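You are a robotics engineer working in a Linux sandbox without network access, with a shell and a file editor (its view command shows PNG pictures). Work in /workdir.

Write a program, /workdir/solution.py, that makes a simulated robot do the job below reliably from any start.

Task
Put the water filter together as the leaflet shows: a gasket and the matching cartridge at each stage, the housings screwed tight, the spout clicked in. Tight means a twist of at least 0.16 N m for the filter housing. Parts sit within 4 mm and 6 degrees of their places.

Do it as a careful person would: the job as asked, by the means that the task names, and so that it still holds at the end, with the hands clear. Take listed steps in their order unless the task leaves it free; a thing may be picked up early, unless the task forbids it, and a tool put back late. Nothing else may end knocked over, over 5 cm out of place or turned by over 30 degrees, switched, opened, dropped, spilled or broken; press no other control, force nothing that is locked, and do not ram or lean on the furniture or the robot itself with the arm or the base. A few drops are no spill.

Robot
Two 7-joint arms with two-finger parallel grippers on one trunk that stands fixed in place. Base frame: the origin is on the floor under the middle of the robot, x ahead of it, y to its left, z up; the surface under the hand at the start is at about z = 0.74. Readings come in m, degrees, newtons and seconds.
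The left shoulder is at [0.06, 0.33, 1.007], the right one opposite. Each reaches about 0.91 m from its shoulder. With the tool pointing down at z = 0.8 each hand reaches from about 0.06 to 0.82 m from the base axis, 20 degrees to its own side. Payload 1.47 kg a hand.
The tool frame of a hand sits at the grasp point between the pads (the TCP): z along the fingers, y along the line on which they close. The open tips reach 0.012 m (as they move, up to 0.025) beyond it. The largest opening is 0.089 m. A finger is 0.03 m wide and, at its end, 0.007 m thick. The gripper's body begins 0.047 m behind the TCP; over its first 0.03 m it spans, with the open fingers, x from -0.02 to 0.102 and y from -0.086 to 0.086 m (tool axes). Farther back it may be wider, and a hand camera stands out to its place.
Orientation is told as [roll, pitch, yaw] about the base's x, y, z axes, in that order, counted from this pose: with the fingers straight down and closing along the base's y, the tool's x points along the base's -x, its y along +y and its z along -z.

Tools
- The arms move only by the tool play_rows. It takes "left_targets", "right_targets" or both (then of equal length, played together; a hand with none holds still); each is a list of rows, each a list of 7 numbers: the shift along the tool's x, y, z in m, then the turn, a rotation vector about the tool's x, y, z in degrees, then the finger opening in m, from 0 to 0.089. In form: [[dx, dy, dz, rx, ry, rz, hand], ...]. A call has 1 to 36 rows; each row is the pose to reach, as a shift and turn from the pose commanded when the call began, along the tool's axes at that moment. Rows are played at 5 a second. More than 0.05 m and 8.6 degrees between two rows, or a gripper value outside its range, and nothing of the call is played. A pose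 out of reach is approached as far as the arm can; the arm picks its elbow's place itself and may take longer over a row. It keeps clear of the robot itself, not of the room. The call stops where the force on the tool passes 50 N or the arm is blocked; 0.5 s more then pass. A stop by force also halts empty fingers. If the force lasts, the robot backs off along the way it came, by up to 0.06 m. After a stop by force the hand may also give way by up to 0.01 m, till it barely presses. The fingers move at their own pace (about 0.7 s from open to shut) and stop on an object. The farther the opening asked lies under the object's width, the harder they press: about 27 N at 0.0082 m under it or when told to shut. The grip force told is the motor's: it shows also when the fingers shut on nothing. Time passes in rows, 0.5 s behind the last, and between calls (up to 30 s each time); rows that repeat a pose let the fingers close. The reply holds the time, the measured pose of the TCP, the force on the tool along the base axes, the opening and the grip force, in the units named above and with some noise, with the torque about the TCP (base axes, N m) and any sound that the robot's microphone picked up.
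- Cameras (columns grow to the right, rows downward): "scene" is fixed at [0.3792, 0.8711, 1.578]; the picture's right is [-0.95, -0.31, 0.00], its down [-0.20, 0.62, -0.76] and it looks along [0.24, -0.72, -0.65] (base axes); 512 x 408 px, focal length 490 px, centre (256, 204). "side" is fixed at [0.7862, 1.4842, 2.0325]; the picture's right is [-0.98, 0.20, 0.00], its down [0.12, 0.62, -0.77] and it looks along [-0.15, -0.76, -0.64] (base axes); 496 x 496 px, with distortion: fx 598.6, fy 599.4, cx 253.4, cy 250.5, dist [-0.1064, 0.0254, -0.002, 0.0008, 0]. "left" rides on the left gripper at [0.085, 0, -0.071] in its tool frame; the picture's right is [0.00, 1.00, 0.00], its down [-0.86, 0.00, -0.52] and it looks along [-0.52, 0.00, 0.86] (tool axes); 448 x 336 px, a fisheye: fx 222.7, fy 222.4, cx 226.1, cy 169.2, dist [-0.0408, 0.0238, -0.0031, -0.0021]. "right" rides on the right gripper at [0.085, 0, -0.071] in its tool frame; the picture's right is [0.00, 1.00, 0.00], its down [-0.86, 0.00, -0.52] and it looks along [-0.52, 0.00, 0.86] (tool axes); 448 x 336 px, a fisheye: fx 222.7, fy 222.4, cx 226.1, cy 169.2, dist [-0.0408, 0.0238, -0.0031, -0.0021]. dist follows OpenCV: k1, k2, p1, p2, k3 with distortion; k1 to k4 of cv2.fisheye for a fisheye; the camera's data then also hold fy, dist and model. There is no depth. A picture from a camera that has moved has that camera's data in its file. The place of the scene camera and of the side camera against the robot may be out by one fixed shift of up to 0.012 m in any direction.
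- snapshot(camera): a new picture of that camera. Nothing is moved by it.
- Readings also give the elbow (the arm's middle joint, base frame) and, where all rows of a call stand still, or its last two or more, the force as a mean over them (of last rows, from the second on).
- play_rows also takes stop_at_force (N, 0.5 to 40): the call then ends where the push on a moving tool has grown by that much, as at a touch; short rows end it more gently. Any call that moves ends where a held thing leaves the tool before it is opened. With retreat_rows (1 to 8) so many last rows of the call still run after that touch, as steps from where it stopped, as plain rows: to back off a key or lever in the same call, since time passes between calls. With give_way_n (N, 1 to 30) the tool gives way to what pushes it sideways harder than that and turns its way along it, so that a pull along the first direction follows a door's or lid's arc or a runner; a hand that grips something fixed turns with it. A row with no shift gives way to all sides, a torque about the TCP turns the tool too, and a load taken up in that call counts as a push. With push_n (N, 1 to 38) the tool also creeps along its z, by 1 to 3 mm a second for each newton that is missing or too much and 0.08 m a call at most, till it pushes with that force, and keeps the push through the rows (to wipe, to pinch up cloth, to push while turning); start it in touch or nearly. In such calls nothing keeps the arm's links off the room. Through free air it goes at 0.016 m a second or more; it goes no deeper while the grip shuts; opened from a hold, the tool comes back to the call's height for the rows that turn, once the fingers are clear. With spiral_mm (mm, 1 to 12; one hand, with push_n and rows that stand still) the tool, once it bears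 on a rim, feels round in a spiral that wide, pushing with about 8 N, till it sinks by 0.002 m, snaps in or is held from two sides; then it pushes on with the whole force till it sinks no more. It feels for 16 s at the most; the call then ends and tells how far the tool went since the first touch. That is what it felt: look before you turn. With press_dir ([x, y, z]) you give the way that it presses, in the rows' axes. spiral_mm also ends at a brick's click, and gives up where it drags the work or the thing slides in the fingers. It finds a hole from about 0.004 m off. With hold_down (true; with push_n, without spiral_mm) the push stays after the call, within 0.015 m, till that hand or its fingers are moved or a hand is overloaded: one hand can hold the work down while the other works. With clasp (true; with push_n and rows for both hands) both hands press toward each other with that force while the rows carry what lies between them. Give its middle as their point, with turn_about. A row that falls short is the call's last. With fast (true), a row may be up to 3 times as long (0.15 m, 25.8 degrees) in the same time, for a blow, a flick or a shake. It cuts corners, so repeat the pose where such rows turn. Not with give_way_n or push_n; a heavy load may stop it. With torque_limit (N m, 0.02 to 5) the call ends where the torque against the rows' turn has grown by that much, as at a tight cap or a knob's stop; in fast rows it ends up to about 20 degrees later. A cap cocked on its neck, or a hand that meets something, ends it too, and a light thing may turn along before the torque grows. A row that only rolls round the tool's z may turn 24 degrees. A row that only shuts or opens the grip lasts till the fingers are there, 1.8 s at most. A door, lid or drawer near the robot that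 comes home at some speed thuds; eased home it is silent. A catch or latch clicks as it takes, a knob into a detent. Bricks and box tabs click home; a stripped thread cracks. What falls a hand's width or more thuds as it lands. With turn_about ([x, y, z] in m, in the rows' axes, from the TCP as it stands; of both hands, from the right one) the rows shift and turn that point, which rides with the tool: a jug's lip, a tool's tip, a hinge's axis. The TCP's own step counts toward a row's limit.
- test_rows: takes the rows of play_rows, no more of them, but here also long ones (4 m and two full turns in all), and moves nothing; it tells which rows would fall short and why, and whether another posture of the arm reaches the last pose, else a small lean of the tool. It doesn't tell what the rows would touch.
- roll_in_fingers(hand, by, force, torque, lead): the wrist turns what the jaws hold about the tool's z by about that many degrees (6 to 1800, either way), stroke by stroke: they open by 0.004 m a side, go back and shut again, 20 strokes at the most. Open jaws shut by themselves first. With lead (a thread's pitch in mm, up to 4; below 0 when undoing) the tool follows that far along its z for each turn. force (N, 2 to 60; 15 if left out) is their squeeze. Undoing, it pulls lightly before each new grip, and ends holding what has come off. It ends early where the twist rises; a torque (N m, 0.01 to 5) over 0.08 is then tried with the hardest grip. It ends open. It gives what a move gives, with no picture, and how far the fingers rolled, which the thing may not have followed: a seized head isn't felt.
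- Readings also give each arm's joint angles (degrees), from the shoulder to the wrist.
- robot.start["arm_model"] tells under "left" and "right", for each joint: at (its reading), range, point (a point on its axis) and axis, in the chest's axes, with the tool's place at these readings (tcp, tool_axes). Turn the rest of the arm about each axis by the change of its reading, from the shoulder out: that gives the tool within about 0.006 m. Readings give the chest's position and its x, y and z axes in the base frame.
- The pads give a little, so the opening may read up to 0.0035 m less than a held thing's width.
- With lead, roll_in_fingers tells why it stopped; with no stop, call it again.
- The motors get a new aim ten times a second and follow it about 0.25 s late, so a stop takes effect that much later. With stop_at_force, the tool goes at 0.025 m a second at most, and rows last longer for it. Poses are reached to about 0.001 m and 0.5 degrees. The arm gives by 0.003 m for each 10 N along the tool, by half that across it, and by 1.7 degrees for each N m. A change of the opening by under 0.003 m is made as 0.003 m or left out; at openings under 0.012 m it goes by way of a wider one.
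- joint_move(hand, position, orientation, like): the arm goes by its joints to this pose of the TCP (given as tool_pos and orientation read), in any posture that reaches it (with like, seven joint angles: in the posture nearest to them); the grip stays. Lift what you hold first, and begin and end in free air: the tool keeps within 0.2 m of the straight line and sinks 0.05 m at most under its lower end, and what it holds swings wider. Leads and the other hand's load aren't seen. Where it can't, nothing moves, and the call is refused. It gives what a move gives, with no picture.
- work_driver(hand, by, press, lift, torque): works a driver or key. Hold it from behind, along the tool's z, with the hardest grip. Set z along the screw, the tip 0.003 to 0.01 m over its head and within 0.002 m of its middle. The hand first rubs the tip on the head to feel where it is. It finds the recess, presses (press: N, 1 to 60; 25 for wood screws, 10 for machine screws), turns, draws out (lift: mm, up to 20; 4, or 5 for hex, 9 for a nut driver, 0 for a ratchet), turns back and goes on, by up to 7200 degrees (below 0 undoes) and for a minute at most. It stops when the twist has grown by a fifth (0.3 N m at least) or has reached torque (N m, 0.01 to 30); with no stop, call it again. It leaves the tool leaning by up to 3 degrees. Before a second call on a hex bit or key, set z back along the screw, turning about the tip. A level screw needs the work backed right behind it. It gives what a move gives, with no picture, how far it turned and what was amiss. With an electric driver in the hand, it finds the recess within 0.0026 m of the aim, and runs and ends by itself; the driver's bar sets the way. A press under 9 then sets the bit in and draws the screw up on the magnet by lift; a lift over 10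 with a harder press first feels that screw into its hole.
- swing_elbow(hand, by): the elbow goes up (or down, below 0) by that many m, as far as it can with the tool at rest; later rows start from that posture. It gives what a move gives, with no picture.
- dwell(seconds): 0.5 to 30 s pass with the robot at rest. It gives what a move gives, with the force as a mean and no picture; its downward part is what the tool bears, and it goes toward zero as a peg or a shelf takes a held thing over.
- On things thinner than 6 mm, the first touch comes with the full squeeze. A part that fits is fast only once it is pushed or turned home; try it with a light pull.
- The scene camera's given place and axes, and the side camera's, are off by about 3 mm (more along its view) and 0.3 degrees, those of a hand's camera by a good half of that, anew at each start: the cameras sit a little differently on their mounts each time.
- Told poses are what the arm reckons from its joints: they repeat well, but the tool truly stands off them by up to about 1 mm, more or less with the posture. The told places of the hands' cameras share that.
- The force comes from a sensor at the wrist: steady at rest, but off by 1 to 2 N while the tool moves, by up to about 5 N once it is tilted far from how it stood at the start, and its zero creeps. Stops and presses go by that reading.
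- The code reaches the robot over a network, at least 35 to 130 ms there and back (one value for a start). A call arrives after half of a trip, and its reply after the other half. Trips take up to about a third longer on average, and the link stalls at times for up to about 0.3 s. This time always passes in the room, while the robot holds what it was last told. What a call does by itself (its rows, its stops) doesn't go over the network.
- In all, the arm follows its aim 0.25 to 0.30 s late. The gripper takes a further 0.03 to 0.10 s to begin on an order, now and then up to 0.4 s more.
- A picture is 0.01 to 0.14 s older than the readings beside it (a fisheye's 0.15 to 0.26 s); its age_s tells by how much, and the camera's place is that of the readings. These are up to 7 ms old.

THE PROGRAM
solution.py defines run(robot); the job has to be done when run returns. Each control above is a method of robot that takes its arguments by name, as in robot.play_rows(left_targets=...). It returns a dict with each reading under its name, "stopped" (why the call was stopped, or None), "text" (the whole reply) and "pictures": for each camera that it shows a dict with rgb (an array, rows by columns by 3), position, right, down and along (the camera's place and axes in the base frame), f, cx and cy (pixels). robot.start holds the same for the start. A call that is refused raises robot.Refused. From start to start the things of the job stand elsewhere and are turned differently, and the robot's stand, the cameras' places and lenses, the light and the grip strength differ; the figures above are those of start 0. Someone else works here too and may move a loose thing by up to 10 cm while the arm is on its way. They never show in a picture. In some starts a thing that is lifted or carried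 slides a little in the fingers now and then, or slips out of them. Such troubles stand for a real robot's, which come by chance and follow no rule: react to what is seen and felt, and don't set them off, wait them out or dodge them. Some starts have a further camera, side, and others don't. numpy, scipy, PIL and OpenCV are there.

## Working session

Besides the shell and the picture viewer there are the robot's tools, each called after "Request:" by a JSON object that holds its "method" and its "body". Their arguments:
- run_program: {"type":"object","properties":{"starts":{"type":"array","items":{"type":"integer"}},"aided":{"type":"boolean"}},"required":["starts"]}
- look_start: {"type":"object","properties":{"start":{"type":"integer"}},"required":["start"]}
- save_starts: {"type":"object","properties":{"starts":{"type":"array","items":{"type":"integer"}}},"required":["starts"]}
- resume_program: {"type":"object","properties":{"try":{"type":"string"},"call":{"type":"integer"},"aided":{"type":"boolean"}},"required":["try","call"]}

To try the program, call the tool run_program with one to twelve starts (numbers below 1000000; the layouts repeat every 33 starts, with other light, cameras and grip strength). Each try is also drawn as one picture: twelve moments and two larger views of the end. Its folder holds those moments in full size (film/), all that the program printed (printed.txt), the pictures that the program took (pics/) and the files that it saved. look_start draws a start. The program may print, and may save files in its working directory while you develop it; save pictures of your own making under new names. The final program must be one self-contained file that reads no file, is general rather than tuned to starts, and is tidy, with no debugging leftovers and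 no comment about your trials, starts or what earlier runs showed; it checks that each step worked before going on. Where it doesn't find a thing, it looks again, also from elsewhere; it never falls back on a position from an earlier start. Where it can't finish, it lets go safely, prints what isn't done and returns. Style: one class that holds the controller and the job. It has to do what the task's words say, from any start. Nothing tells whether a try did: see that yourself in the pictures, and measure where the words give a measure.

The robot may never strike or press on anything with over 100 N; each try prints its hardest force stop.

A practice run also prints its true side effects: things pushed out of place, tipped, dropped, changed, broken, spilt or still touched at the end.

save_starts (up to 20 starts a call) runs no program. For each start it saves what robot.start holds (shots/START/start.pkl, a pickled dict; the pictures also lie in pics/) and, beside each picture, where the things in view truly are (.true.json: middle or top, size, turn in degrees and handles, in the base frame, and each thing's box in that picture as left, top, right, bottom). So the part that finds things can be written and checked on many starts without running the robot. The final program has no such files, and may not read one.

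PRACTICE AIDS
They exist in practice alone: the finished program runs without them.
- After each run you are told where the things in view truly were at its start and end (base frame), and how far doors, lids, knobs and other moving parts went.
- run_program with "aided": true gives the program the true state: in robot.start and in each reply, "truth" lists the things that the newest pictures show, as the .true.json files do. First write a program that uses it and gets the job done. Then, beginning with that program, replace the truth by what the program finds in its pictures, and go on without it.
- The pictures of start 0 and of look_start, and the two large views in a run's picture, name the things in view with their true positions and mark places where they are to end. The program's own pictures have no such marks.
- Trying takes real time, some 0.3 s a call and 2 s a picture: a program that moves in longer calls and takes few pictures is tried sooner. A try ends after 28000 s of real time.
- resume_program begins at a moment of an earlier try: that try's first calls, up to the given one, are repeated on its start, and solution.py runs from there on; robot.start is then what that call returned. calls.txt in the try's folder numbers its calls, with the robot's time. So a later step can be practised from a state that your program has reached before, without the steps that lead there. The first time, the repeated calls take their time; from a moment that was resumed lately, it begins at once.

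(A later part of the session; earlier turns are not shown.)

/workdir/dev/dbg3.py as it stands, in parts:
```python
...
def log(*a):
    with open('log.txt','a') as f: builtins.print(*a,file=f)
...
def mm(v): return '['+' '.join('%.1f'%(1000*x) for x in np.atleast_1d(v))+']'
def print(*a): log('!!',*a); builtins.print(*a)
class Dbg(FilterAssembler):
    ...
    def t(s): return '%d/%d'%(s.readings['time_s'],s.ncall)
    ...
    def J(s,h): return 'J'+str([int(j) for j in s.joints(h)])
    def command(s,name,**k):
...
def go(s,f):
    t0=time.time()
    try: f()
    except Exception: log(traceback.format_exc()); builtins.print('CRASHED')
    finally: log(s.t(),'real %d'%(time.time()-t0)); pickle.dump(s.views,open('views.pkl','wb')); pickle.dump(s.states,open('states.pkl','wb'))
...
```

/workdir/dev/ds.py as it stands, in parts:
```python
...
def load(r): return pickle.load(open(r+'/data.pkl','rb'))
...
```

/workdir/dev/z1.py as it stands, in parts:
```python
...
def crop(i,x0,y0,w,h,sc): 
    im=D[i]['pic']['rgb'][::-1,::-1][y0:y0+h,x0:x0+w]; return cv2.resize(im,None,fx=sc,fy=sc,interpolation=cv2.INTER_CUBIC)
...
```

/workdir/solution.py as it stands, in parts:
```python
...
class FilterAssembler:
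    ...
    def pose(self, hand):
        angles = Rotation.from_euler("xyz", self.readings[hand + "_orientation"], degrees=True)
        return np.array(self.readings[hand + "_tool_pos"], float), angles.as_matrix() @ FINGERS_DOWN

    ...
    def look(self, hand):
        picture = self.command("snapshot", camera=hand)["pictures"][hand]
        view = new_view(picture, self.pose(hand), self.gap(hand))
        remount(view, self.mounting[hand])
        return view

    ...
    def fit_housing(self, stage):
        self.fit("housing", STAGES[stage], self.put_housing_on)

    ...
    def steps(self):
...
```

```bash
cd /workdir; grep -n "grip .* gasket\|slipped" runs/0{2,3}*/log.txt | awk -F'miss' '{print}' | grep -v "start178" | awk '{ if ($0 ~ /slipped/ || $0 ~ /Fz [5-9]\./ || $0 ~ /Fz [1-9][0-9]/) print }' | cut -c1-200 | head -50; sed -n 28,75p runs/031_start154/log.txt | cut -c1-220
```

```text
runs/022_start0/log.txt:46:!! Trying again: the gasket slipped out of the fingers.
runs/023_start0/log.txt:49:!! Trouble: the gasket slipped out of the fingers.
runs/023_start0/log.txt:57:!! Trouble: the gasket slipped out of the fingers.
runs/023_start0/log.txt:65:!! Trouble: the gasket slipped out of the fingers.
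runs/023_start0/log.txt:74:!! Trouble: the gasket slipped out of the fingers.
runs/023_start17/log.txt:48:!! Trouble: the gasket slipped out of the fingers.
runs/023_start17/log.txt:58:!! Trouble: the gasket slipped out of the fingers.
runs/023_start17/log.txt:66:!! Trouble: the gasket slipped out of the fingers.
runs/023_start17/log.txt:74:!! Trouble: the gasket slipped out of the fingers.
runs/023_start17/log.txt:82:!! Trouble: the gasket slipped out of the fingers.
runs/023_start30/log.txt:49:!! Trouble: the gasket slipped out of the fingers.
runs/023_start30/log.txt:57:!! Trouble: the gasket slipped out of the fingers.
runs/023_start41/log.txt:48:!! Trouble: the gasket slipped out of the fingers.
runs/023_start41/log.txt:56:!! Trouble: the gasket slipped out of the fingers.
runs/023_start41/log.txt:64:!! Trouble: the gasket slipped out of the fingers.
runs/023_start45/log.txt:50:!! Trouble: the gasket slipped out of the fingers.
runs/023_start45/log.txt:58:!! Trouble: the gasket slipped out of the fingers.
runs/023_start51/log.txt:49:!! Trouble: the gasket slipped out of the fingers.
runs/025_start100/log.txt:57:!! Trouble: the mineral slipped out of the fingers.
runs/025_start104/log.txt:45:!! Trouble: the gasket slipped out of the fingers.
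runs/025_start108/log.txt:58:!! Trouble: the mineral slipped out of the fingers.
runs/025_start112/log.txt:27:!! Trouble: the gasket slipped out of the fingers.
runs/025_start112/log.txt:65:!! Trouble: the carbon slipped out of the fingers.
runs/025_start116/log.txt:51:!! Trouble: the gasket slipped out of the fingers.
runs/025_start116/log.txt:63:!! Trouble: the gasket slipped out of the fingers.
runs/025_start129/log.txt:58:!! Trouble: the mineral slipped out of the fingers.
runs/025_start131/log.txt:71:!! Trouble: the carbon slipped out of the fingers.
runs/026_start120/log.txt:69:!! Trouble: the carbon slipped out of the fingers.
runs/026_start29/log.txt:114:!! Trouble: the housing slipped out of the fingers.
runs/027_start0/log.txt:28:!! Trouble: the spout slipped out of the fingers.
runs/027_start10/log.txt:26:!! Trouble: the spout slipped out of the fingers.
runs/027_start12/log.txt:109:!! Trouble: the spout slipped out of the fingers.
runs/027_start17/log.txt:30:!! Trouble: the spout slipped out of the fingers.
runs/027_start6/log.txt:30:!! Trouble: the spout slipped out of the fingers.
runs/027_start8/log.txt:26:!! Trouble: the spout slipped out of the fingers.
runs/028_start0/log.txt:27:!! Trouble: the spout slipped out of the fingers.
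runs/028_start10/log.txt:26:!! Trouble: the spout slipped out of the fingers.
runs/028_start12/log.txt:26:!! Trouble: the spout slipped out of the fingers.
runs/028_start17/log.txt:31:!! Trouble: the spout slipped out of the fingers.
runs/028_start6/log.txt:30:!! Trouble: the spout slipped out of the fingers.
runs/028_start8/log.txt:26:!! Trouble: the spout slipped out of the fingers.
runs/029_start10/log.txt:26:!! Trouble: the spout slipped out of the fingers.
runs/029_start12/log.txt:26:!! Trouble: the spout slipped out of the fingers.
runs/029_start12/log.txt:39:!! Trouble: the spout slipped out of the fingers.
runs/029_start14/log.txt:30:!! Trouble: the spout slipped out of the fingers.
runs/029_start140/log.txt:27:!! Trouble: the spout slipped out of the fingers.
runs/029_start17/log.txt:31:!! Trouble: the spout slipped out of the fingers.
runs/029_start41/log.txt:26:!! Trouble: the spout slipped out of the fingers.
runs/029_start45/log.txt:30:!! Trouble: the spout slipped out of the fingers.
runs/029_start83/log.txt:26:!! Trouble: the spout slipped out of the fingers.
     v17 spout OK 3 ev 0.99 0.58 0.30 sc 0.73 [673.9 -293.4 836.6] err [0.0 0.3 -1.5] tilt 2.2/2 yaw -16.0/-17.0
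90/59 fit_gasket(2,) cpu 4
     v19 gasket OK 1 ev 0.99 0.82 0.99 sc 1.31 [663.1 227.8 755.0] err [0.1 -0.2 0.0] tilt 0.0/0
     v20 gasket OK 1 ev 0.99 0.86 0.99 sc 1.35 [663.3 227.5 755.0] err [0.3 -0.5 0.0] tilt 0.0/0
   107/73 grip left gasket lean 4 twist 189 gap 0.0333 2.2 miss [0.0 -0.3 0.4] Fz 3.0
     v21 base OK 1 ev 0.48 0.68 0.96 sc 1.17 [644.1 -15.6 740.0] err [-0.9 -3.6 0.0] tilt 0.0/0 yaw 0.1/0.0
   120/80 lower to [798.0] got [643.9 -73.2 797.6] F [0.2, 0.3, 0.4] gap 0.0525 28.5 lean 4 twist 288
       fit_load v22 3 5 score 1.21 err [-0.7 -0.4 1.1] tilt 0.8/0
     in hand change True [0.4 -0.9 -3.3] [-0.1 -0.9  0. ]
   129/87 lower to [783.1] got [644.2 -73.8 787.5] F [0.0, 0.5, 1.1] gap 0.0547 28.0 lean 3 twist 288
     v23 gasket OK 1 ev 0.70 0.91 0.85 sc 1.34 [644.4 -74.2 782.8] err [-0.6 -2.2 -0.2] tilt 14.4/16
     v25 base OK 1 ev 0.85 0.93 0.94 sc 1.40 [645.4 -11.5 740.0] err [0.4 0.5 0.0] tilt 0.0/0 yaw 0.3/0.0
     v26 gasket OK 1 ev 0.68 0.85 0.74 sc 1.22 [644.7 -69.1 773.8] err [-0.3 -0.1 -1.2] tilt 0.8/0
154/105 fit_gasket(1,) cpu 6
     v27 gasket OK 1 ev 0.99 0.83 0.99 sc 1.32 [663.7 315.2 755.0] err [0.7 -0.8 -0.0] tilt 0.0/0
     v28 gasket OK 1 ev 0.82 0.62 0.92 sc 1.08 [662.7 315.7 755.0] err [-0.3 -0.3 0.0] tilt 0.0/0
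   173/120 grip left gasket lean 0 twist 181 gap 0.0333 2.5 miss [0.6 0.7 2.3] Fz 2.7
!! Trouble: the gasket slipped out of the fingers.
     v30 gasket NO 2 ev 0.77 0.25 0.00 sc 0.25 [646.1 16.4 778.7] err [1.1 85.4 3.7] tilt 14.4/0
   199/133 scan (0,) {}
   215/145 scan (0.35,) {}
     v36 tray OK 3 ev 0.85 0.96 0.93 sc 1.42 [705.1 315.0 740.0] err [0.1 -1.0 0.0] tilt 0.0/0 yaw -0.3/0.0
     v36 gasket OK 3 ev 0.99 0.80 0.99 sc 1.29 [663.5 403.8 755.0] err [0.5 -0.2 -0.0] tilt 0.0/0
     v36 sediment OK 3 ev 0.99 0.79 0.63 sc 1.11 [768.4 350.6 791.5] err [0.4 -1.4 0.5] tilt 0.0/0
     v36 carbon OK 3 ev 0.99 0.88 0.63 sc 1.19 [725.9 296.0 791.5] err [-0.1 -1.0 0.5] tilt 0.0/0
     v36 mineral OK 3 ev 0.99 0.84 0.84 sc 1.26 [747.5 403.2 791.5] err [0.5 -0.8 0.5] tilt 0.0/0
     v36 gasket OK 3 ev 0.99 0.94 0.99 sc 1.43 [523.2 313.4 742.0] err [-0.8 0.4 0.0] tilt 0.0/0
     v37 gasket OK 1 ev 0.99 0.91 0.99 sc 1.40 [524.3 313.0 742.0] err [0.3 0.0 0.0] tilt 0.0/0
     v38 gasket OK 1 ev 0.99 0.86 0.99 sc 1.36 [524.3 313.4 742.0] err [0.3 0.4 0.0] tilt 0.0/0
   240/169 grip left gasket lean 0 twist 107 gap 0.0333 2.5 miss [0.2 0.3 1.3] Fz 3.6
     v39 base OK 1 ev 0.53 0.88 0.93 sc 1.34 [644.8 -11.7 740.0] err [-0.2 0.3 0.0] tilt 0.0/0 yaw -0.1/0.0
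   254/179 play_rows STOP stopped in row 9 (left hand): the held thing left the tool; the commanded pose is now the measured one
!! Trouble: the gasket slipped out of the fingers.
     v41 gasket OK 2 ev 0.99 0.89 0.99 sc 1.38 [642.2 16.4 784.8] err [0.2 -1.6 0.8] tilt 13.7/19
     v43 base OK 1 ev 0.73 0.53 0.93 sc 0.99 [644.6 -10.1 740.0] err [-0.4 1.9 0.0] tilt 0.0/0 yaw -0.3/0.0
     v44 gasket OK 1 ev 0.66 0.96 0.86 sc 1.39 [644.8 17.6 775.2] err [0.8 -0.4 0.2] tilt 3.0/0
281/200 fit_gasket(0,) cpu 9
     v45 gasket OK 1 ev 0.99 0.86 0.99 sc 1.35 [663.9 402.1 755.0] err [0.9 -1.9 0.0] tilt 0.0/0
     v46 gasket OK 1 ev 0.99 0.76 0.99 sc 1.25 [662.1 404.0 755.0] err [-0.9 -0.0 0.0] tilt 0.0/0
   297/213 grip left gasket lean 0 twist 352 gap 0.0333 2.3 miss [1.0 0.1 1.5] Fz 2.4
     v47 base OK 1 ev 0.72 0.97 0.92 sc 1.43 [645.8 -12.2 740.0] err [0.8 -0.2 0.0] tilt 0.0/0 yaw -0.2/0.0
   313/223 lower to [798.2] got [646.2 105.6 797.6] F [0.5, 0.1, -0.2] gap 0.0531 28.4 lean 0 twist 20
       fit_load v48 3 5 score 1.35 err [-0.8 -0.9 1.4] tilt 0.6/0
     in hand change True [0.1 -0.6 -2.5] [-0.  -0.5  0. ]
   322/230 lower to [783.0] got [645.8 105.8 786.8] F [-0.1, 0.4, -0.1] gap 0.0547 28.0 lean 0 twist 20
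     v49 gasket OK 1 ev 0.66 0.90 0.81 sc 1.30 [645.0 106.0 775.2] err [1.0 -0.0 0.2] tilt 2.7/0
325/233 fit_cartridge(2,) cpu 10
     v50 mineral OK 1 ev 0.99 0.89 0.91 sc 1.34 [747.6 404.4 791.5] err [0.6 0.4 0.5] tilt 0.0/0
```

```bash
cd /workdir; sed -n 95,110p runs/031_start178/calls.txt | cut -c1-400; ls runs/031_start178 runs/031_start178/film; cat dev/vw.py | head -60
```

```text
95 126.7 s test_rows
96 127.9 s play_rows
97 128.0 s snapshot
98 128.1 s test_rows
99 129.6 s play_rows
100 130.8 s play_rows
101 133.2 s play_rows
102 135.2 s play_rows
103 136.2 s play_rows
104 137.7 s dwell
105 140.0 s play_rows
106 140.0 s test_rows
107 142.9 s play_rows
108 142.9 s snapshot
109 143.0 s test_rows
110 145.5 s play_rows
runs/031_start178:
calls.txt
film
film.png
log.txt
pics
printed.txt
solution.py
states.pkl
views.pkl

runs/031_start178/film:
00_0s.png
01_23s.png
02_52s.png
03_70s.png
04_89s.png
05_111s.png
06_138s.png
07_162s.png
08_192s.png
09_229s.png
10_285s.png
11_318s.png
import sys,glob,pickle; sys.path.insert(0,'/workdir/dev')
from pv import *
def LV(run):
    D=pickle.load(open(f'/workdir/runs/{run}/views.pkl','rb'))
    for d in D: d['pic']['rgb']=cv2.imdecode(d['pic']['rgb'],1)
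    return D
def mk(d):
    v=V(d); remount(v,d['mount']); v.things=[SimpleNamespace(**t) for t in d['things']]; v.load=d['load'] and moved(SimpleNamespace(**d['load']),v.pose); v.truth=d['truth']; v.gap=d['gap']; v.tag=d['tag']; return v
if __name__=='__main__':
    ims=[];tags=[]
    for a in sys.argv[2:]:
        run,idx=a.split(':'); D=LV(run)
        for i in eval('['+idx+']'):
            v=mk(D[i]); ims.append(draw(v,[v.load] if v.load and 'd' in sys.argv[1] else [],2)); tags.append(f'{run[4:]} v{i} {D[i]["tag"][:14]}')
    n=int(sys.argv[1][0]); mont(ims,n,'/workdir/view/v1.png',min(1,1900/n/896),tags)
```

```bash
cd /workdir; ls dev; cat dev/mk.sh; cat dev/x2.py; grep -l "states" dev/*.py; cut -c1-240 runs/031_start164/log.txt | sed -n '/fit_housing/,$p'
```

```text
al.py
all.pkl
cam.py
colstat.py
common.py
dbg.py
dbg2.py
dbg3.py
ds.py
e1.py
ed.py
exp1.py
exp10.py
exp11.py
exp12.py
exp2.py
exp3.py
exp4.py
exp5.py
exp6.py
exp7.py
exp8.py
exp9.py
final.py
g1.py
g2.py
lg.sh
lib0.py
lint.py
m2.py
m3.py
m4.py
mk.sh
mkds.py
mock.py
mont.py
pv.py
q1.py
q10.py
q11.py
q12.py
q13.py
q14.py
q15.py
q16.py
q17.py
q2.py
q3.py
q4.py
q5.py
q6.py
q7.py
q8.py
q9.pkl
q9.py
s1.py
s2.py
s3.py
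s4.py
survey.py
sv.pkl
sv.py
t1.py
t2.py
t3.py
t4.py
t5.py
t6.py
t7.py
t8.py
up.py
vw.py
x1.py
x2.py
z1.py
#!/bin/bash
cd /workdir; cat src/[a-f]_*.py "$@" > solution.py && python3 -m pyflakes solution.py 2>/dev/null; python3 -c "import ast;ast.parse(open('/workdir/solution.py').read())"; wc -l solution.py

class X(Dbg):
    dropped=False
    def drop(s,hand):
        if not s.dropped:
            s.dropped=True; log('   DROP at',mm(s.held(hand).foot)); s.opening[hand]=0.016; s.glide(hand,rest=3)
            s.command('dwell',seconds=1.0); s.check_load(hand)
    def mode(s): return int(abs(s.robot.start['left_tool_pos'][0]*1e4+s.robot.start['pictures']['left']['f']*1e3))%4
    def fetch(s,b):
        h=super().fetch(b)
        if s.mode()==0: s.drop(h)
        return h
    def inspect_load(s,h):
        if s.mode()==1: s.drop(h)
        return super().inspect_load(h)
    def find_socket(s,h):
        if s.mode()>=2 and not s.dropped:
            s.shift(h,np.array([-0.012,0.006,0])*(1 if s.mode()==2 else -1),rest=2); s.drop(h)
        return super().find_socket(h)
    def steps(s):
        S=super().steps(); return S[:1]+[S[-1]]
def run(robot):
    s=X(robot); log('mode',s.mode()); go(s,s.assemble)
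dev/dbg3.py
426/318 fit_housing(0,) cpu 13
     v60 housing OK 1 ev 0.63 0.78 0.62 sc 1.09 [746.5 -312.1 804.5] err [0.5 -0.1 0.5] tilt 0.0/0
     v61 housing OK 1 ev 0.77 0.80 0.46 sc 1.02 [745.8 -312.1 804.5] err [-0.2 -0.1 0.5] tilt 0.0/0
   444/333 grip right housing lean 10 twist 150 gap 0.0571 27.6 miss [0.1 -0.3 0.3] Fz 0.8
   456/337 lower to [726.0] got [526.6 80.6 740.3] F [0.3, 0.0, 0.6] gap 0.0571 28.3 lean 10 twist 151
       fit_load v62 1 1 score 0.98 err [0.2 0.4 -0.0] tilt 0.4/0
       fit_load v62 1 1 score 0.98 err [0.2 0.4 -0.0] tilt 0.4/0
     in hand change True [0.3 0.1 0.1] [-0.1 -0.  -0. ]
     v63 base OK 1 ev 0.50 0.83 0.89 sc 1.28 [645.2 -62.1 740.0] err [0.2 -0.1 0.0] tilt 0.0/0 yaw -0.2/0.0
       fit_load v63 1 1 score 0.71 err [0.1 0.3 -0.3] tilt 0.3/0
   472/348 lower to [808.5] got [645.0 55.8 808.3] F [0.3, 0.2, -0.8] gap 0.0571 28.1 lean 10 twist 160
   476/349 lower to [775.5] got [643.7 56.4 783.1] F [0.0, 0.4, 0.4] gap 0.0571 27.5 lean 9 twist 160
     v64 housing OK 1 ev 0.75 0.74 0.31 sc 0.89 [644.3 56.9 844.0] err [0.3 0.9 -0.0] tilt 0.6/0
479/352 screw_housing(0,) cpu 14
     v65 base OK 1 ev 0.46 0.73 0.44 sc 0.95 [645.4 -62.1 740.0] err [1.4 -0.1 0.0] tilt 0.0/0 yaw 0.1/0.0
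   497/363 grip left housing lean 0 twist 270 gap 0.0575 27.5 miss [-0.9 0.0 0.1] Fz 1.6
   567/364 roll_in_fingers STOP the twist at the wrist rose to the torque asked for
   567/364 rolled 1068.0 8 [645.1 57.0 887.7]
569/365 fit_housing(1,) cpu 14
     v66 housing OK 1 ev 0.63 0.83 0.53 sc 1.09 [757.9 -487.9 804.5] err [0.9 0.1 0.5] tilt 0.0/0
     v67 housing OK 1 ev 0.77 0.75 0.23 sc 0.86 [757.4 -487.7 804.5] err [0.4 0.3 0.5] tilt 0.0/0
   587/380 grip right housing lean 10 twist 165 gap 0.0571 28.0 miss [0.1 -0.2 -0.3] Fz 0.5
   601/384 lower to [726.0] got [526.4 0.5 739.6] F [0.4, 0.0, 0.1] gap 0.0571 27.8 lean 10 twist 190
       fit_load v68 1 1 score 0.89 err [-0.2 0.2 0.5] tilt 0.5/0
       fit_load v68 1 1 score 0.89 err [-0.2 0.2 0.5] tilt 0.5/0
     in hand change True [-0.9 0.1 -0.2] [-0.1 -0.4 -0. ]
     v69 base OK 1 ev 0.33 0.63 0.65 sc 0.95 [645.7 -61.6 740.0] err [0.7 -0.6 0.0] tilt 0.0/0 yaw 0.2/0.0
       fit_load v69 1 1 score 0.71 err [0.2 0.6 -0.1] tilt 0.5/1
   616/395 lower to [808.5] got [645.3 -31.8 808.4] F [0.5, 0.3, -0.9] gap 0.0571 27.8 lean 10 twist 198
   620/396 lower to [775.5] got [644.8 -30.6 783.2] F [-1.4, 1.4, 0.3] gap 0.0571 28.0 lean 10 twist 198
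     v70 housing OK 1 ev 0.72 0.71 0.51 sc 0.96 [644.3 -31.8 844.0] err [0.3 -0.8 -0.0] tilt 0.8/0
623/399 screw_housing(1,) cpu 15
     v71 base OK 1 ev 0.47 0.92 0.81 sc 1.32 [644.4 -61.7 740.0] err [0.4 -0.7 0.0] tilt 0.0/0 yaw -0.2/0.0
   636/408 grip right housing lean 0 twist 269 gap 0.0581 27.6 miss [0.5 -0.9 0.4] Fz 0.3
   706/409 roll_in_fingers STOP the twist at the wrist rose to the torque asked for
   706/409 rolled 1059.0 8 [644.6 -31.5 889.1]
708/410 fit_housing(2,) cpu 15
   713/412 play_rows STOP stopped in row 19 (right hand): the arm was blocked; the commanded pose is now the measured one
!! Trouble: the right arm was stopped: stopped in row 19 (right hand): the arm was blocked; the commanded pose is now the measured one.
   714/413 play_rows STOP stopped in row 3 (right hand): the arm was blocked; the commanded pose is now the measured one
!! Trouble: the right arm was stopped: stopped in row 3 (right hand): the arm was blocked; the commanded pose is now the measured one.
   715/414 play_rows STOP stopped in row 3 (right hand): the arm was blocked (hand on something outside); the commanded pose is now the measured one
!! Trouble: the right arm was stopped: stopped in row 3 (right hand): the arm was blocked (hand on something outside); the commanded pose is now the measured one.
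   716/415 play_rows STOP stopped in row 3 (right hand): the arm was blocked; the commanded pose is now the measured one
!! Trouble: the right arm was stopped: stopped in row 3 (right hand): the arm was blocked; the commanded pose is now the measured one.
   717/416 play_rows STOP stopped in row 3 (right hand): the arm was blocked; the commanded pose is now the measured one
!! Trouble: the right arm was stopped: stopped in row 3 (right hand): the arm was blocked; the commanded pose is now the measured one.
   718/417 play_rows STOP stopped in row 3 (right hand): the arm was blocked; the commanded pose is now the measured one
!! Trouble: the right arm was stopped: stopped in row 3 (right hand): the arm was blocked; the commanded pose is now the measured one.
   720/419 play_rows STOP stopped in row 2 (right hand): the arm was blocked; the commanded pose is now the measured one
!! Trouble: the right arm was stopped: stopped in row 2 (right hand): the arm was blocked; the commanded pose is now the measured one.
   721/420 play_rows STOP stopped in row 3 (right hand): the arm was blocked (hand on something outside); the commanded pose is now the measured one
!! Trouble: the right arm was stopped: stopped in row 3 (right hand): the arm was blocked (hand on something outside); the commanded pose is now the measured one.
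721/420 clear_hands(<bound method Dbg.set_down of <<run_path>.Dbg object at 0x7f3db9a552b0>>,) cpu 16
!! Not done: put on the right housing, tighten the right housing, click the spout in.
723/422 real 882
```

```bash
cd /workdir; python3 dev/vw.py 2 031_start178:26,27,40,41
```

```text
(no output)
```

View /workdir/view/v1.png

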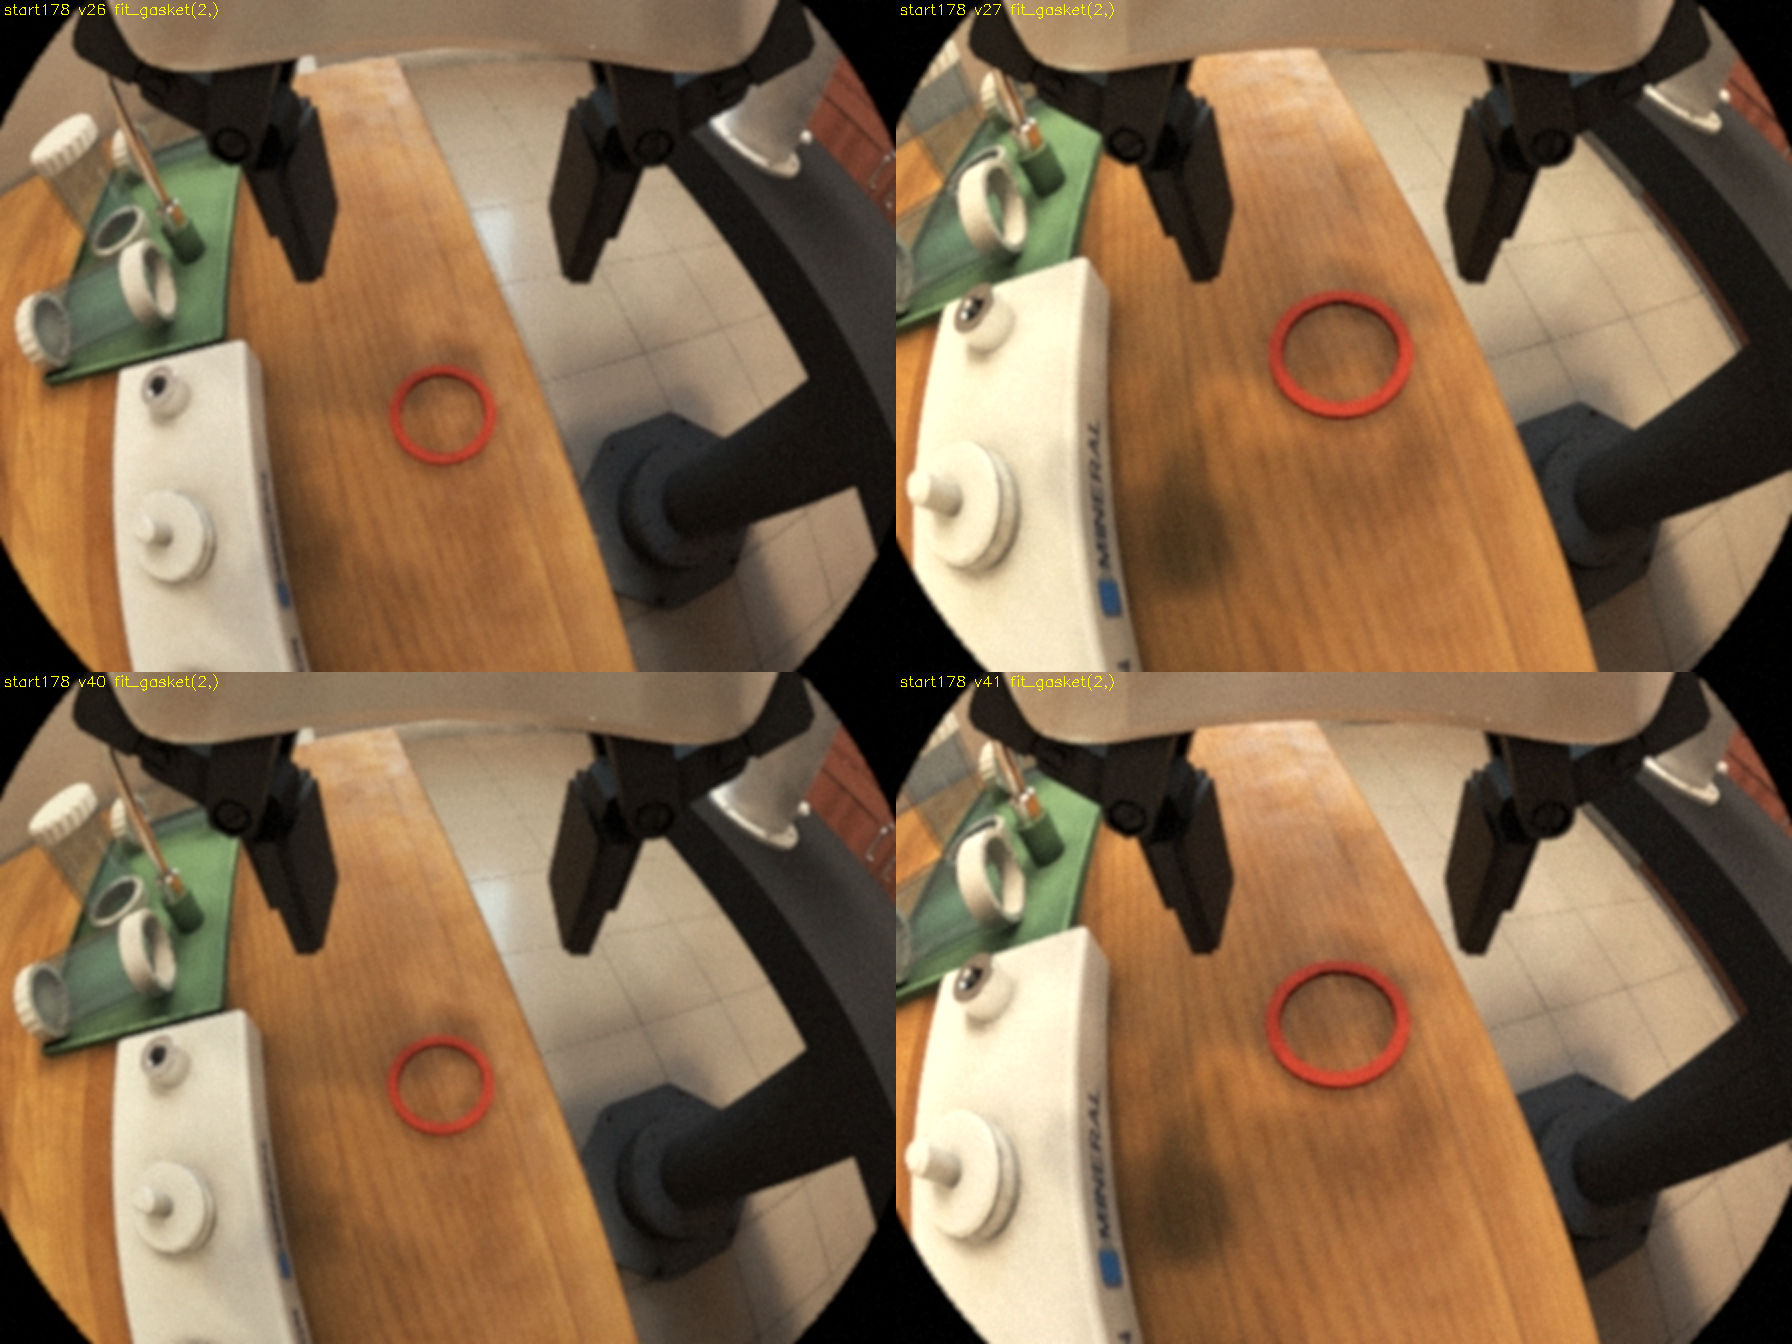

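View /workdir/runs/031_start164/film.png

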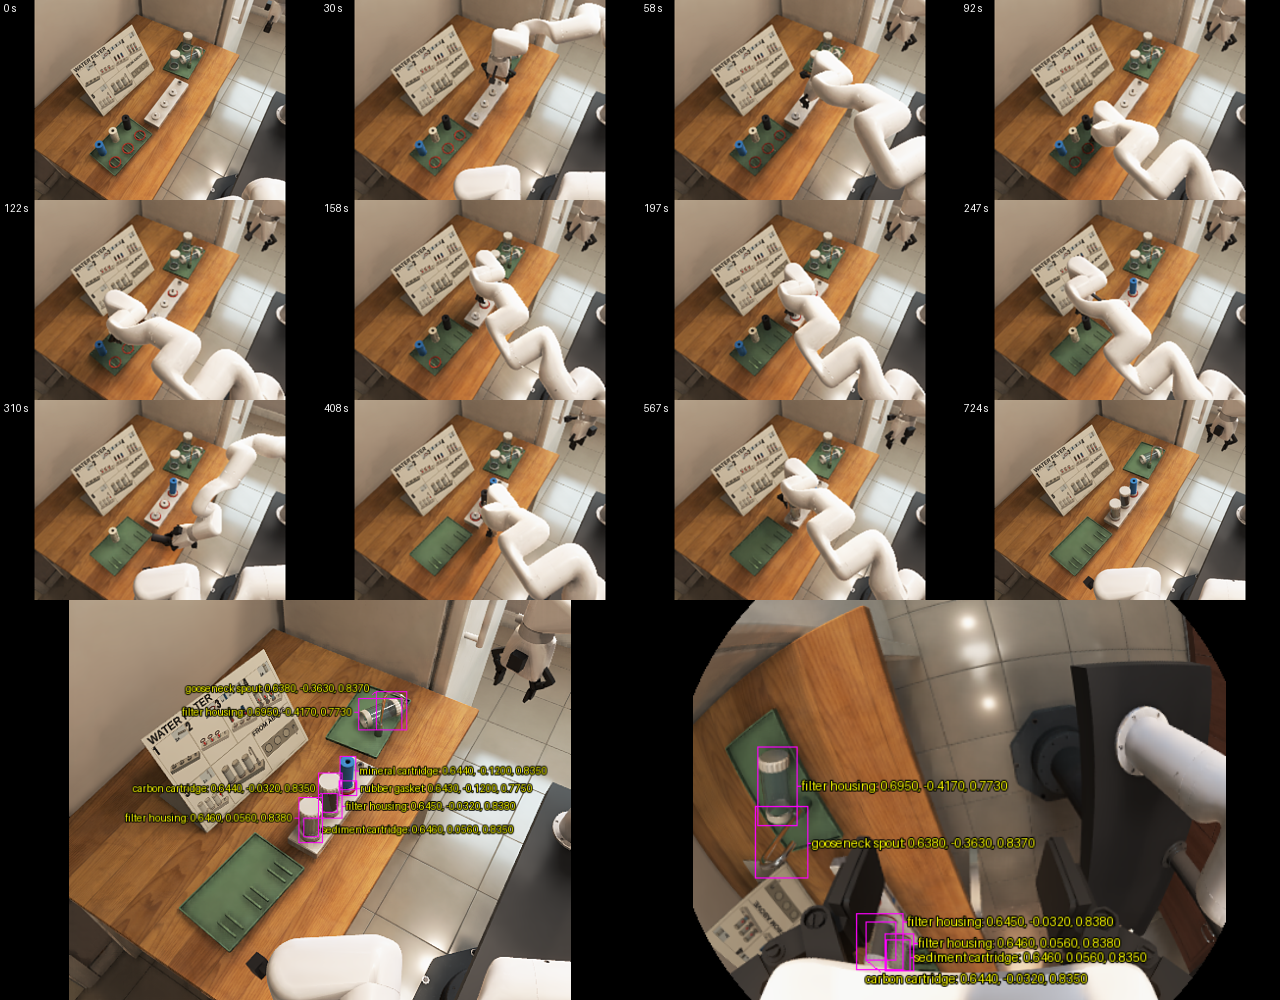

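```bash
cd /workdir; cat > dev/rs.py <<'E'
"""rs.py RUN CALL [extra.py]: builds solution.py that resumes with the saved state of that run at that call."""
import sys,pickle,base64,subprocess
run,call=sys.argv[1],int(sys.argv[2])
S=pickle.load(open(f'/workdir/runs/{run}/states.pkl','rb'))
extra=open(sys.argv[3]).read() if len(sys.argv)>3 else 'X=Dbg\n'
open('/workdir/dev/_resume.py','w').write(f'''
import base64
STATE={base64.b64encode(S[call])!r}
{extra}
def run(robot):
    s=X(robot); vars(s).update(pickle.loads(base64.b64decode(STATE)))
    for k,v in vars(X(robot)).items(): vars(s).setdefault(k,v)
    S=s.steps(); names=[x[1].__name__+str(tuple(x[2:])) for x in S]
    S=S[names.index(s.tag):][:getattr(s,'NSTEPS',99)]; s.steps=lambda:S
    go(s,getattr(s,'experiment',s.assemble))
''')
subprocess.run(['dev/mk.sh','dev/dbg3.py','dev/_resume.py'],cwd='/workdir')
E
cat > dev/x3.py <<'E'
class X(Dbg):
    def follow(s,hand,poses,**o):
        try: return super().follow(hand,poses,**o)
        finally:
            log('   follow',len(poses),'to',mm(poses[-1][0]),poses[-1][1][:,2],poses[-1][1][:,0],'at',mm(s.pose(hand)[0]),s.pose(hand)[1][:,2],s.pose(hand)[1][:,0],s.J(hand),'elbow',mm(s.readings[hand+'_elbow']),s.readings[hand+'_wrist_force'],s.readings[hand+'_ft_torque'])
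    def experiment(s):
        log(s.table_middle,[(t.kind,mm(t.foot),t.axes[:,2]) for t in s.loose])
        try: s.fit_housing(2)
        except RuntimeError as e: log(e)
        log(s.readings['text'])
        s.command('snapshot',camera='scene') if 0 else s.robot.snapshot(camera='scene')
        s.look('right')
E
python3 dev/rs.py 031_start164 410 dev/x3.py; sed -n 405,414p runs/031_start164/calls.txt
```

```text
1620 solution.py
405 630.5 s play_rows
406 631.7 s play_rows
407 634.1 s play_rows
408 636.1 s play_rows
409 706.8 s roll_in_fingers
410 708.8 s play_rows
411 709.1 s test_rows
412 713.5 s play_rows
413 714.5 s play_rows
414 715.5 s play_rows
```

Request:
{"method": "resume_program", "body": {"try": "031_start164", "call": 410, "aided": true}}

```text
start 164: the program ran to its end; ended at 714 s after 4 calls; force stops 0; side effects: none; picture: runs/032_start164/film.png
truly, at the start (base frame, m): rubber gasket middle [0.68, 0.355, 0.755], turned -97.0 degrees; sediment cartridge middle [0.753, 0.258, 0.791], turned -97.0 degrees; rubber gasket middle [0.67, 0.267, 0.755], turned -97.0 degrees; carbon cartridge middle [0.743, 0.17, 0.791], turned -97.0 degrees; rubber gasket middle [0.66, 0.18, 0.755], turned -97.0 degrees; mineral cartridge middle [0.763, 0.345, 0.791], turned -97.0 degrees; filter housing middle [0.746, -0.312, 0.804], turned -86.0 degrees; filter housing middle [0.695, -0.417, 0.773], turned 61.0 degrees; filter housing middle [0.757, -0.488, 0.804], turned -86.0 degrees; gooseneck spout middle [0.638, -0.363, 0.837], turned -86.0 degrees
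truly, at the end (base frame, m): rubber gasket middle [0.646, 0.057, 0.775], turned -91.0 degrees; sediment cartridge middle [0.646, 0.056, 0.835], turned -121.0 degrees; rubber gasket middle [0.644, -0.032, 0.775], turned -90.0 degrees; carbon cartridge middle [0.644, -0.032, 0.835], turned 74.0 degrees; rubber gasket middle [0.643, -0.12, 0.775], turned -106.0 degrees; mineral cartridge middle [0.644, -0.12, 0.835], turned -136.0 degrees; filter housing middle [0.646, 0.056, 0.838], turned -39.0 degrees; filter housing middle [0.695, -0.417, 0.773], turned 61.0 degrees; filter housing middle [0.645, -0.032, 0.838], turned -8.0 degrees; gooseneck spout middle [0.638, -0.363, 0.837], turned -86.0 degrees; parts tray middle [0.721, -0.402, 0.759], turned -86.0 degrees
```

```bash
cd /workdir; cat runs/032_start164/log.txt | cut -c1-700; ls runs/032_start164/pics
```

```text
-0.0626123152443599 [('tray', '[713.3 263.0 740.0]', array([ 0., -0.,  1.])), ('tray', '[721.3 -400.8 740.0]', array([-0., -0.,  1.])), ('housing', '[724.2 -364.4 771.9]', array([-0.5, -0.9,  0. ])), ('spout', '[670.3 -360.7 743.1]', array([-0., -0.,  1.]))]
   713/412 play_rows STOP stopped in row 20 (right hand): the arm was blocked; the commanded pose is now the measured one
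   follow 21 to [646.1 -502.7 893.7] [ 0.2  0.4 -0.9] [-0.4 -0.8 -0.5] at [647.2 -502.3 953.9] [ 0.2  0.4 -0.9] [-0.4 -0.8 -0.5] J[-13, 27, -16, 87, 39, 70, 76] elbow [231.8 -386.0 1244.1] [0.5, 0.2, -0.4] [-0.02, 0.03, 0.05]
the right arm was stopped: stopped in row 20 (right hand): the arm was blocked; the commanded pose is now the measured one
time_s: 713.6
left_tool_pos: [0.3806, 0.4793, 1.0402]
left_orientation: [0.1, -0.1, 170.5]
left_wrist_force: [0.5, -0.3, 0.1]
left_ft_torque: [0.06, 0.06, -0.03]
left_finger_gap: 0.0748
left_finger_force: 0.1
left_joint angles: [-18.9, -24.5, -5.0, 128.5, -2.1, 76.0, -32.5]
left_elbow: [-0.011, 0.3109, 1.2949]
right_tool_pos: [0.6472, -0.5023, 0.9539]
right_orientation: [-0.1, -29.2, 60.6]
right_wrist_force: [0.5, 0.2, -0.4]
right_ft_torque: [-0.02, 0.03, 0.05]
right_finger_gap: 0.0755
right_finger_force: 0.1
right_joint angles: [-13.2, 27.5, -16.9, 87.2, 39.5, 70.6, 76.2]
right_elbow: [0.2318, -0.386, 1.2441]
right joints allow a turn about the tool's z of: [100.0, -260.0]
the right wrist leant on something, up to 26 N
chest position: [0.0001, 0.0002, 1.0069]
chest axes: [[1.0, 0.0, 0.0], [0.0, 1.0, -0.0001], [0.0, 0.0001, 1.0]]
stops so far: 1
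stopped in row 20 (right hand): the arm was blocked; the commanded pose is now the measured one
713/413 real 5
459_scene.json
459_scene.png
460_right.json
460_right.png
```

```bash
cd /workdir; python3 -c "
from PIL import Image
a=Image.open('runs/032_start164/pics/459_scene.png').convert('RGB'); b=Image.open('runs/032_start164/pics/460_right.png').convert('RGB')
a=a.crop((256,0,512,204)).resize((1024,816),Image.LANCZOS); b=b.resize((896,672))
c=Image.new('RGB',(1920,816)); c.paste(a,(0,0)); c.paste(b,(1024,0)); c.save('view/v1.png')"; ls shots | head -50; cat shots/32/pics/*scene.true.json 2>/dev/null | head -c 1500
```

```text
0
1
10
11
12
13
14
15
16
17
18
19
2
20
21
22
23
24
25
26
27
28
29
3
30
31
32
4
5
6
7
8
9
{"time_s": 0.0, "things": [{"name": "rubber gasket", "centre": [0.68, 0.355, 0.755], "size": [0.055, 0.055, 0.004], "yaw": -97.0, "tilt": 0, "foot_top_z": [0.753, 0.757], "box": [181, 172, 197, 183]}, {"name": "sediment cartridge", "centre": [0.753, 0.258, 0.791], "size": [0.035, 0.035, 0.095], "yaw": -97.0, "tilt": 0, "foot_top_z": [0.744, 0.839], "box": [217, 155, 229, 182]}, {"name": "rubber gasket", "centre": [0.67, 0.267, 0.755], "size": [0.055, 0.055, 0.004], "yaw": -97.0, "tilt": 0, "foot_top_z": [0.753, 0.757], "box": [198, 183, 215, 196]}, {"name": "carbon cartridge", "centre": [0.743, 0.17, 0.791], "size": [0.035, 0.035, 0.095], "yaw": -97.0, "tilt": 0, "foot_top_z": [0.744, 0.839], "box": [236, 166, 248, 194]}, {"name": "rubber gasket", "centre": [0.66, 0.18, 0.755], "size": [0.055, 0.055, 0.004], "yaw": -97.0, "tilt": 0, "foot_top_z": [0.753, 0.757], "box": [216, 195, 233, 209]}, {"name": "mineral cartridge", "centre": [0.763, 0.345, 0.791], "size": [0.035, 0.035, 0.095], "yaw": -97.0, "tilt": 0, "foot_top_z": [0.744, 0.839], "box": [199, 144, 212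, 171]}, {"name": "filter housing", "centre": [0.746, -0.312, 0.804], "size": [0.058, 0.058, 0.121], "yaw": -86.0, "tilt": 0, "foot_top_z": [0.744, 0.865], "box": [364, 224, 393, 265]}, {"name": "filter housing", "centre": [0.695, -0.417, 0.773], "size": [0.058, 0.058, 0.121], "yaw": 61.0, "tilt": 90, "foot_top_z": [0.743, 0.802], "box": [385, 257, 427, 305]}, {"name": "filter housing", "centre": [0.757, -0.488, 0.804], "
```

View /workdir/view/v1.png

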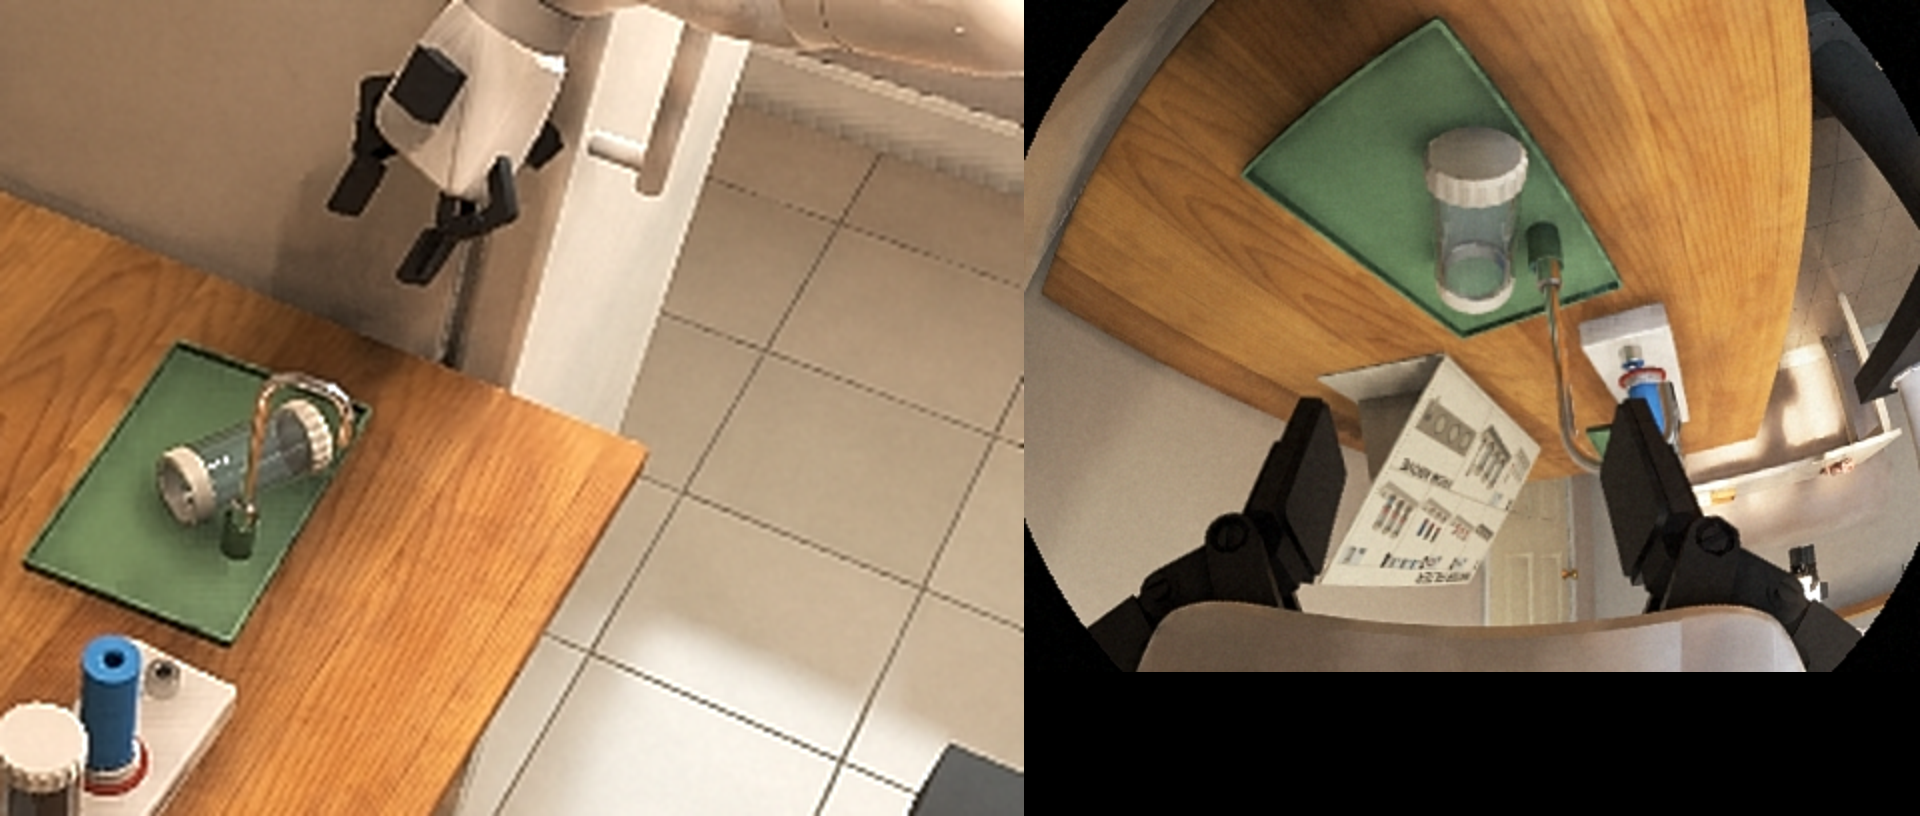

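```bash
cd /workdir; python3 - <<'E'
import pickle,numpy as np
np.set_printoptions(precision=3,suppress=True)
s=pickle.load(open('shots/32/start.pkl','rb'))
for h in ('left','right'):
    m=s['arm_model'][h]; print(h, {k:v for k,v in m.items() if k!='joints'} if isinstance(m,dict) else '')
    for j in (m['joints'] if isinstance(m,dict) and 'joints' in m else m): print(j)
print(s['pictures'].keys())
E
python3 -c "
from PIL import Image
import glob
fs=sorted(glob.glob('runs/031_start164/film/*.png')); print(fs)
c=Image.new('RGB',(1536,1224))
for i,k in enumerate((1,2,7,8)):
    a=Image.open(fs[k]).convert('RGB'); print(a.size); c.paste(a.resize((768,612),Image.LANCZOS),(768*(i%2),612*(i//2)))
c.save('view/v1.png')"
```

```text
left {'at': [-38.71, 7.91, -3.68, 102.54, 0.54, 69.58, 137.48], 'range': [[-175.0, 175.0], [-116.0, 118.0], [-175.0, 175.0], [-3.0, 181.0], [-175.0, 175.0], [-95.0, 178.0], [-175.0, 175.0]], 'point': [[0.06, 0.33, 0.0], [0.06, 0.33, 0.0], [0.0915, 0.3552, 0.2902], [0.1298, 0.3903, 0.283], [0.3867, 0.6251, 0.236], [0.3867, 0.6251, 0.236], [0.4427, 0.6765, 0.139]], 'axis': [[0.0, 0.0, -1.0], [-0.6254, 0.7803, 0.0], [-0.1074, -0.0861, -0.9905], [-0.6738, 0.7389, 0.0088], [-0.6903, -0.6337, 0.3491], [-0.6762, 0.7367, 0.0], [0.0002, 0.0002, 1.0]], 'slides': [False, False, False, False, False, False, False], 'tcp': [0.4426, 0.6765, -0.0108], 'tool_axes': [[-1.0, -0.0005, 0.0002], [-0.0005, 1.0, -0.0002], [-0.0002, -0.0002, -1.0]]}
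at
range
point
axis
slides
tcp
tool_axes
right {'at': [-39.8, -15.37, -3.53, 121.49, -0.97, 73.69, 136.98], 'range': [[-175.0, 175.0], [-116.0, 118.0], [-175.0, 175.0], [-3.0, 181.0], [-175.0, 175.0], [-95.0, 178.0], [-175.0, 175.0]], 'point': [[0.06, -0.33, 0.0], [0.06, -0.33, 0.0], [0.0003, -0.2803, 0.2825], [0.0371, -0.3151, 0.2964], [0.2928, -0.5549, 0.2756], [0.2928, -0.5549, 0.2756], [0.3486, -0.6068, 0.1788]], 'axis': [[0.0, 0.0, 1.0], [0.6402, 0.7682, 0.0], [-0.2036, 0.1697, 0.9642], [0.6846, 0.7287, 0.0163], [0.7032, -0.6544, -0.2781], [0.6813, 0.732, 0.0], [0.0021, -0.0019, -1.0]], 'slides': [False, False, False, False, False, False, False], 'tcp': [0.3489, -0.6071, 0.029], 'tool_axes': [[-1.0, -0.0014, -0.0021], [-0.0014, 1.0, -0.0019], [0.0021, -0.0019, -1.0]]}
at
range
point
axis
slides
tcp
tool_axes
dict_keys(['scene', 'right', 'left', 'side'])
['runs/031_start164/film/00_0s.png', 'runs/031_start164/film/01_30s.png', 'runs/031_start164/film/02_58s.png', 'runs/031_start164/film/03_92s.png', 'runs/031_start164/film/04_122s.png', 'runs/031_start164/film/05_158s.png', 'runs/031_start164/film/06_197s.png', 'runs/031_start164/film/07_247s.png', 'runs/031_start164/film/08_310s.png', 'runs/031_start164/film/09_408s.png', 'runs/031_start164/film/10_567s.png', 'runs/031_start164/film/11_724s.png']
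(640, 400)
(640, 400)
(640, 400)
(640, 400)
```

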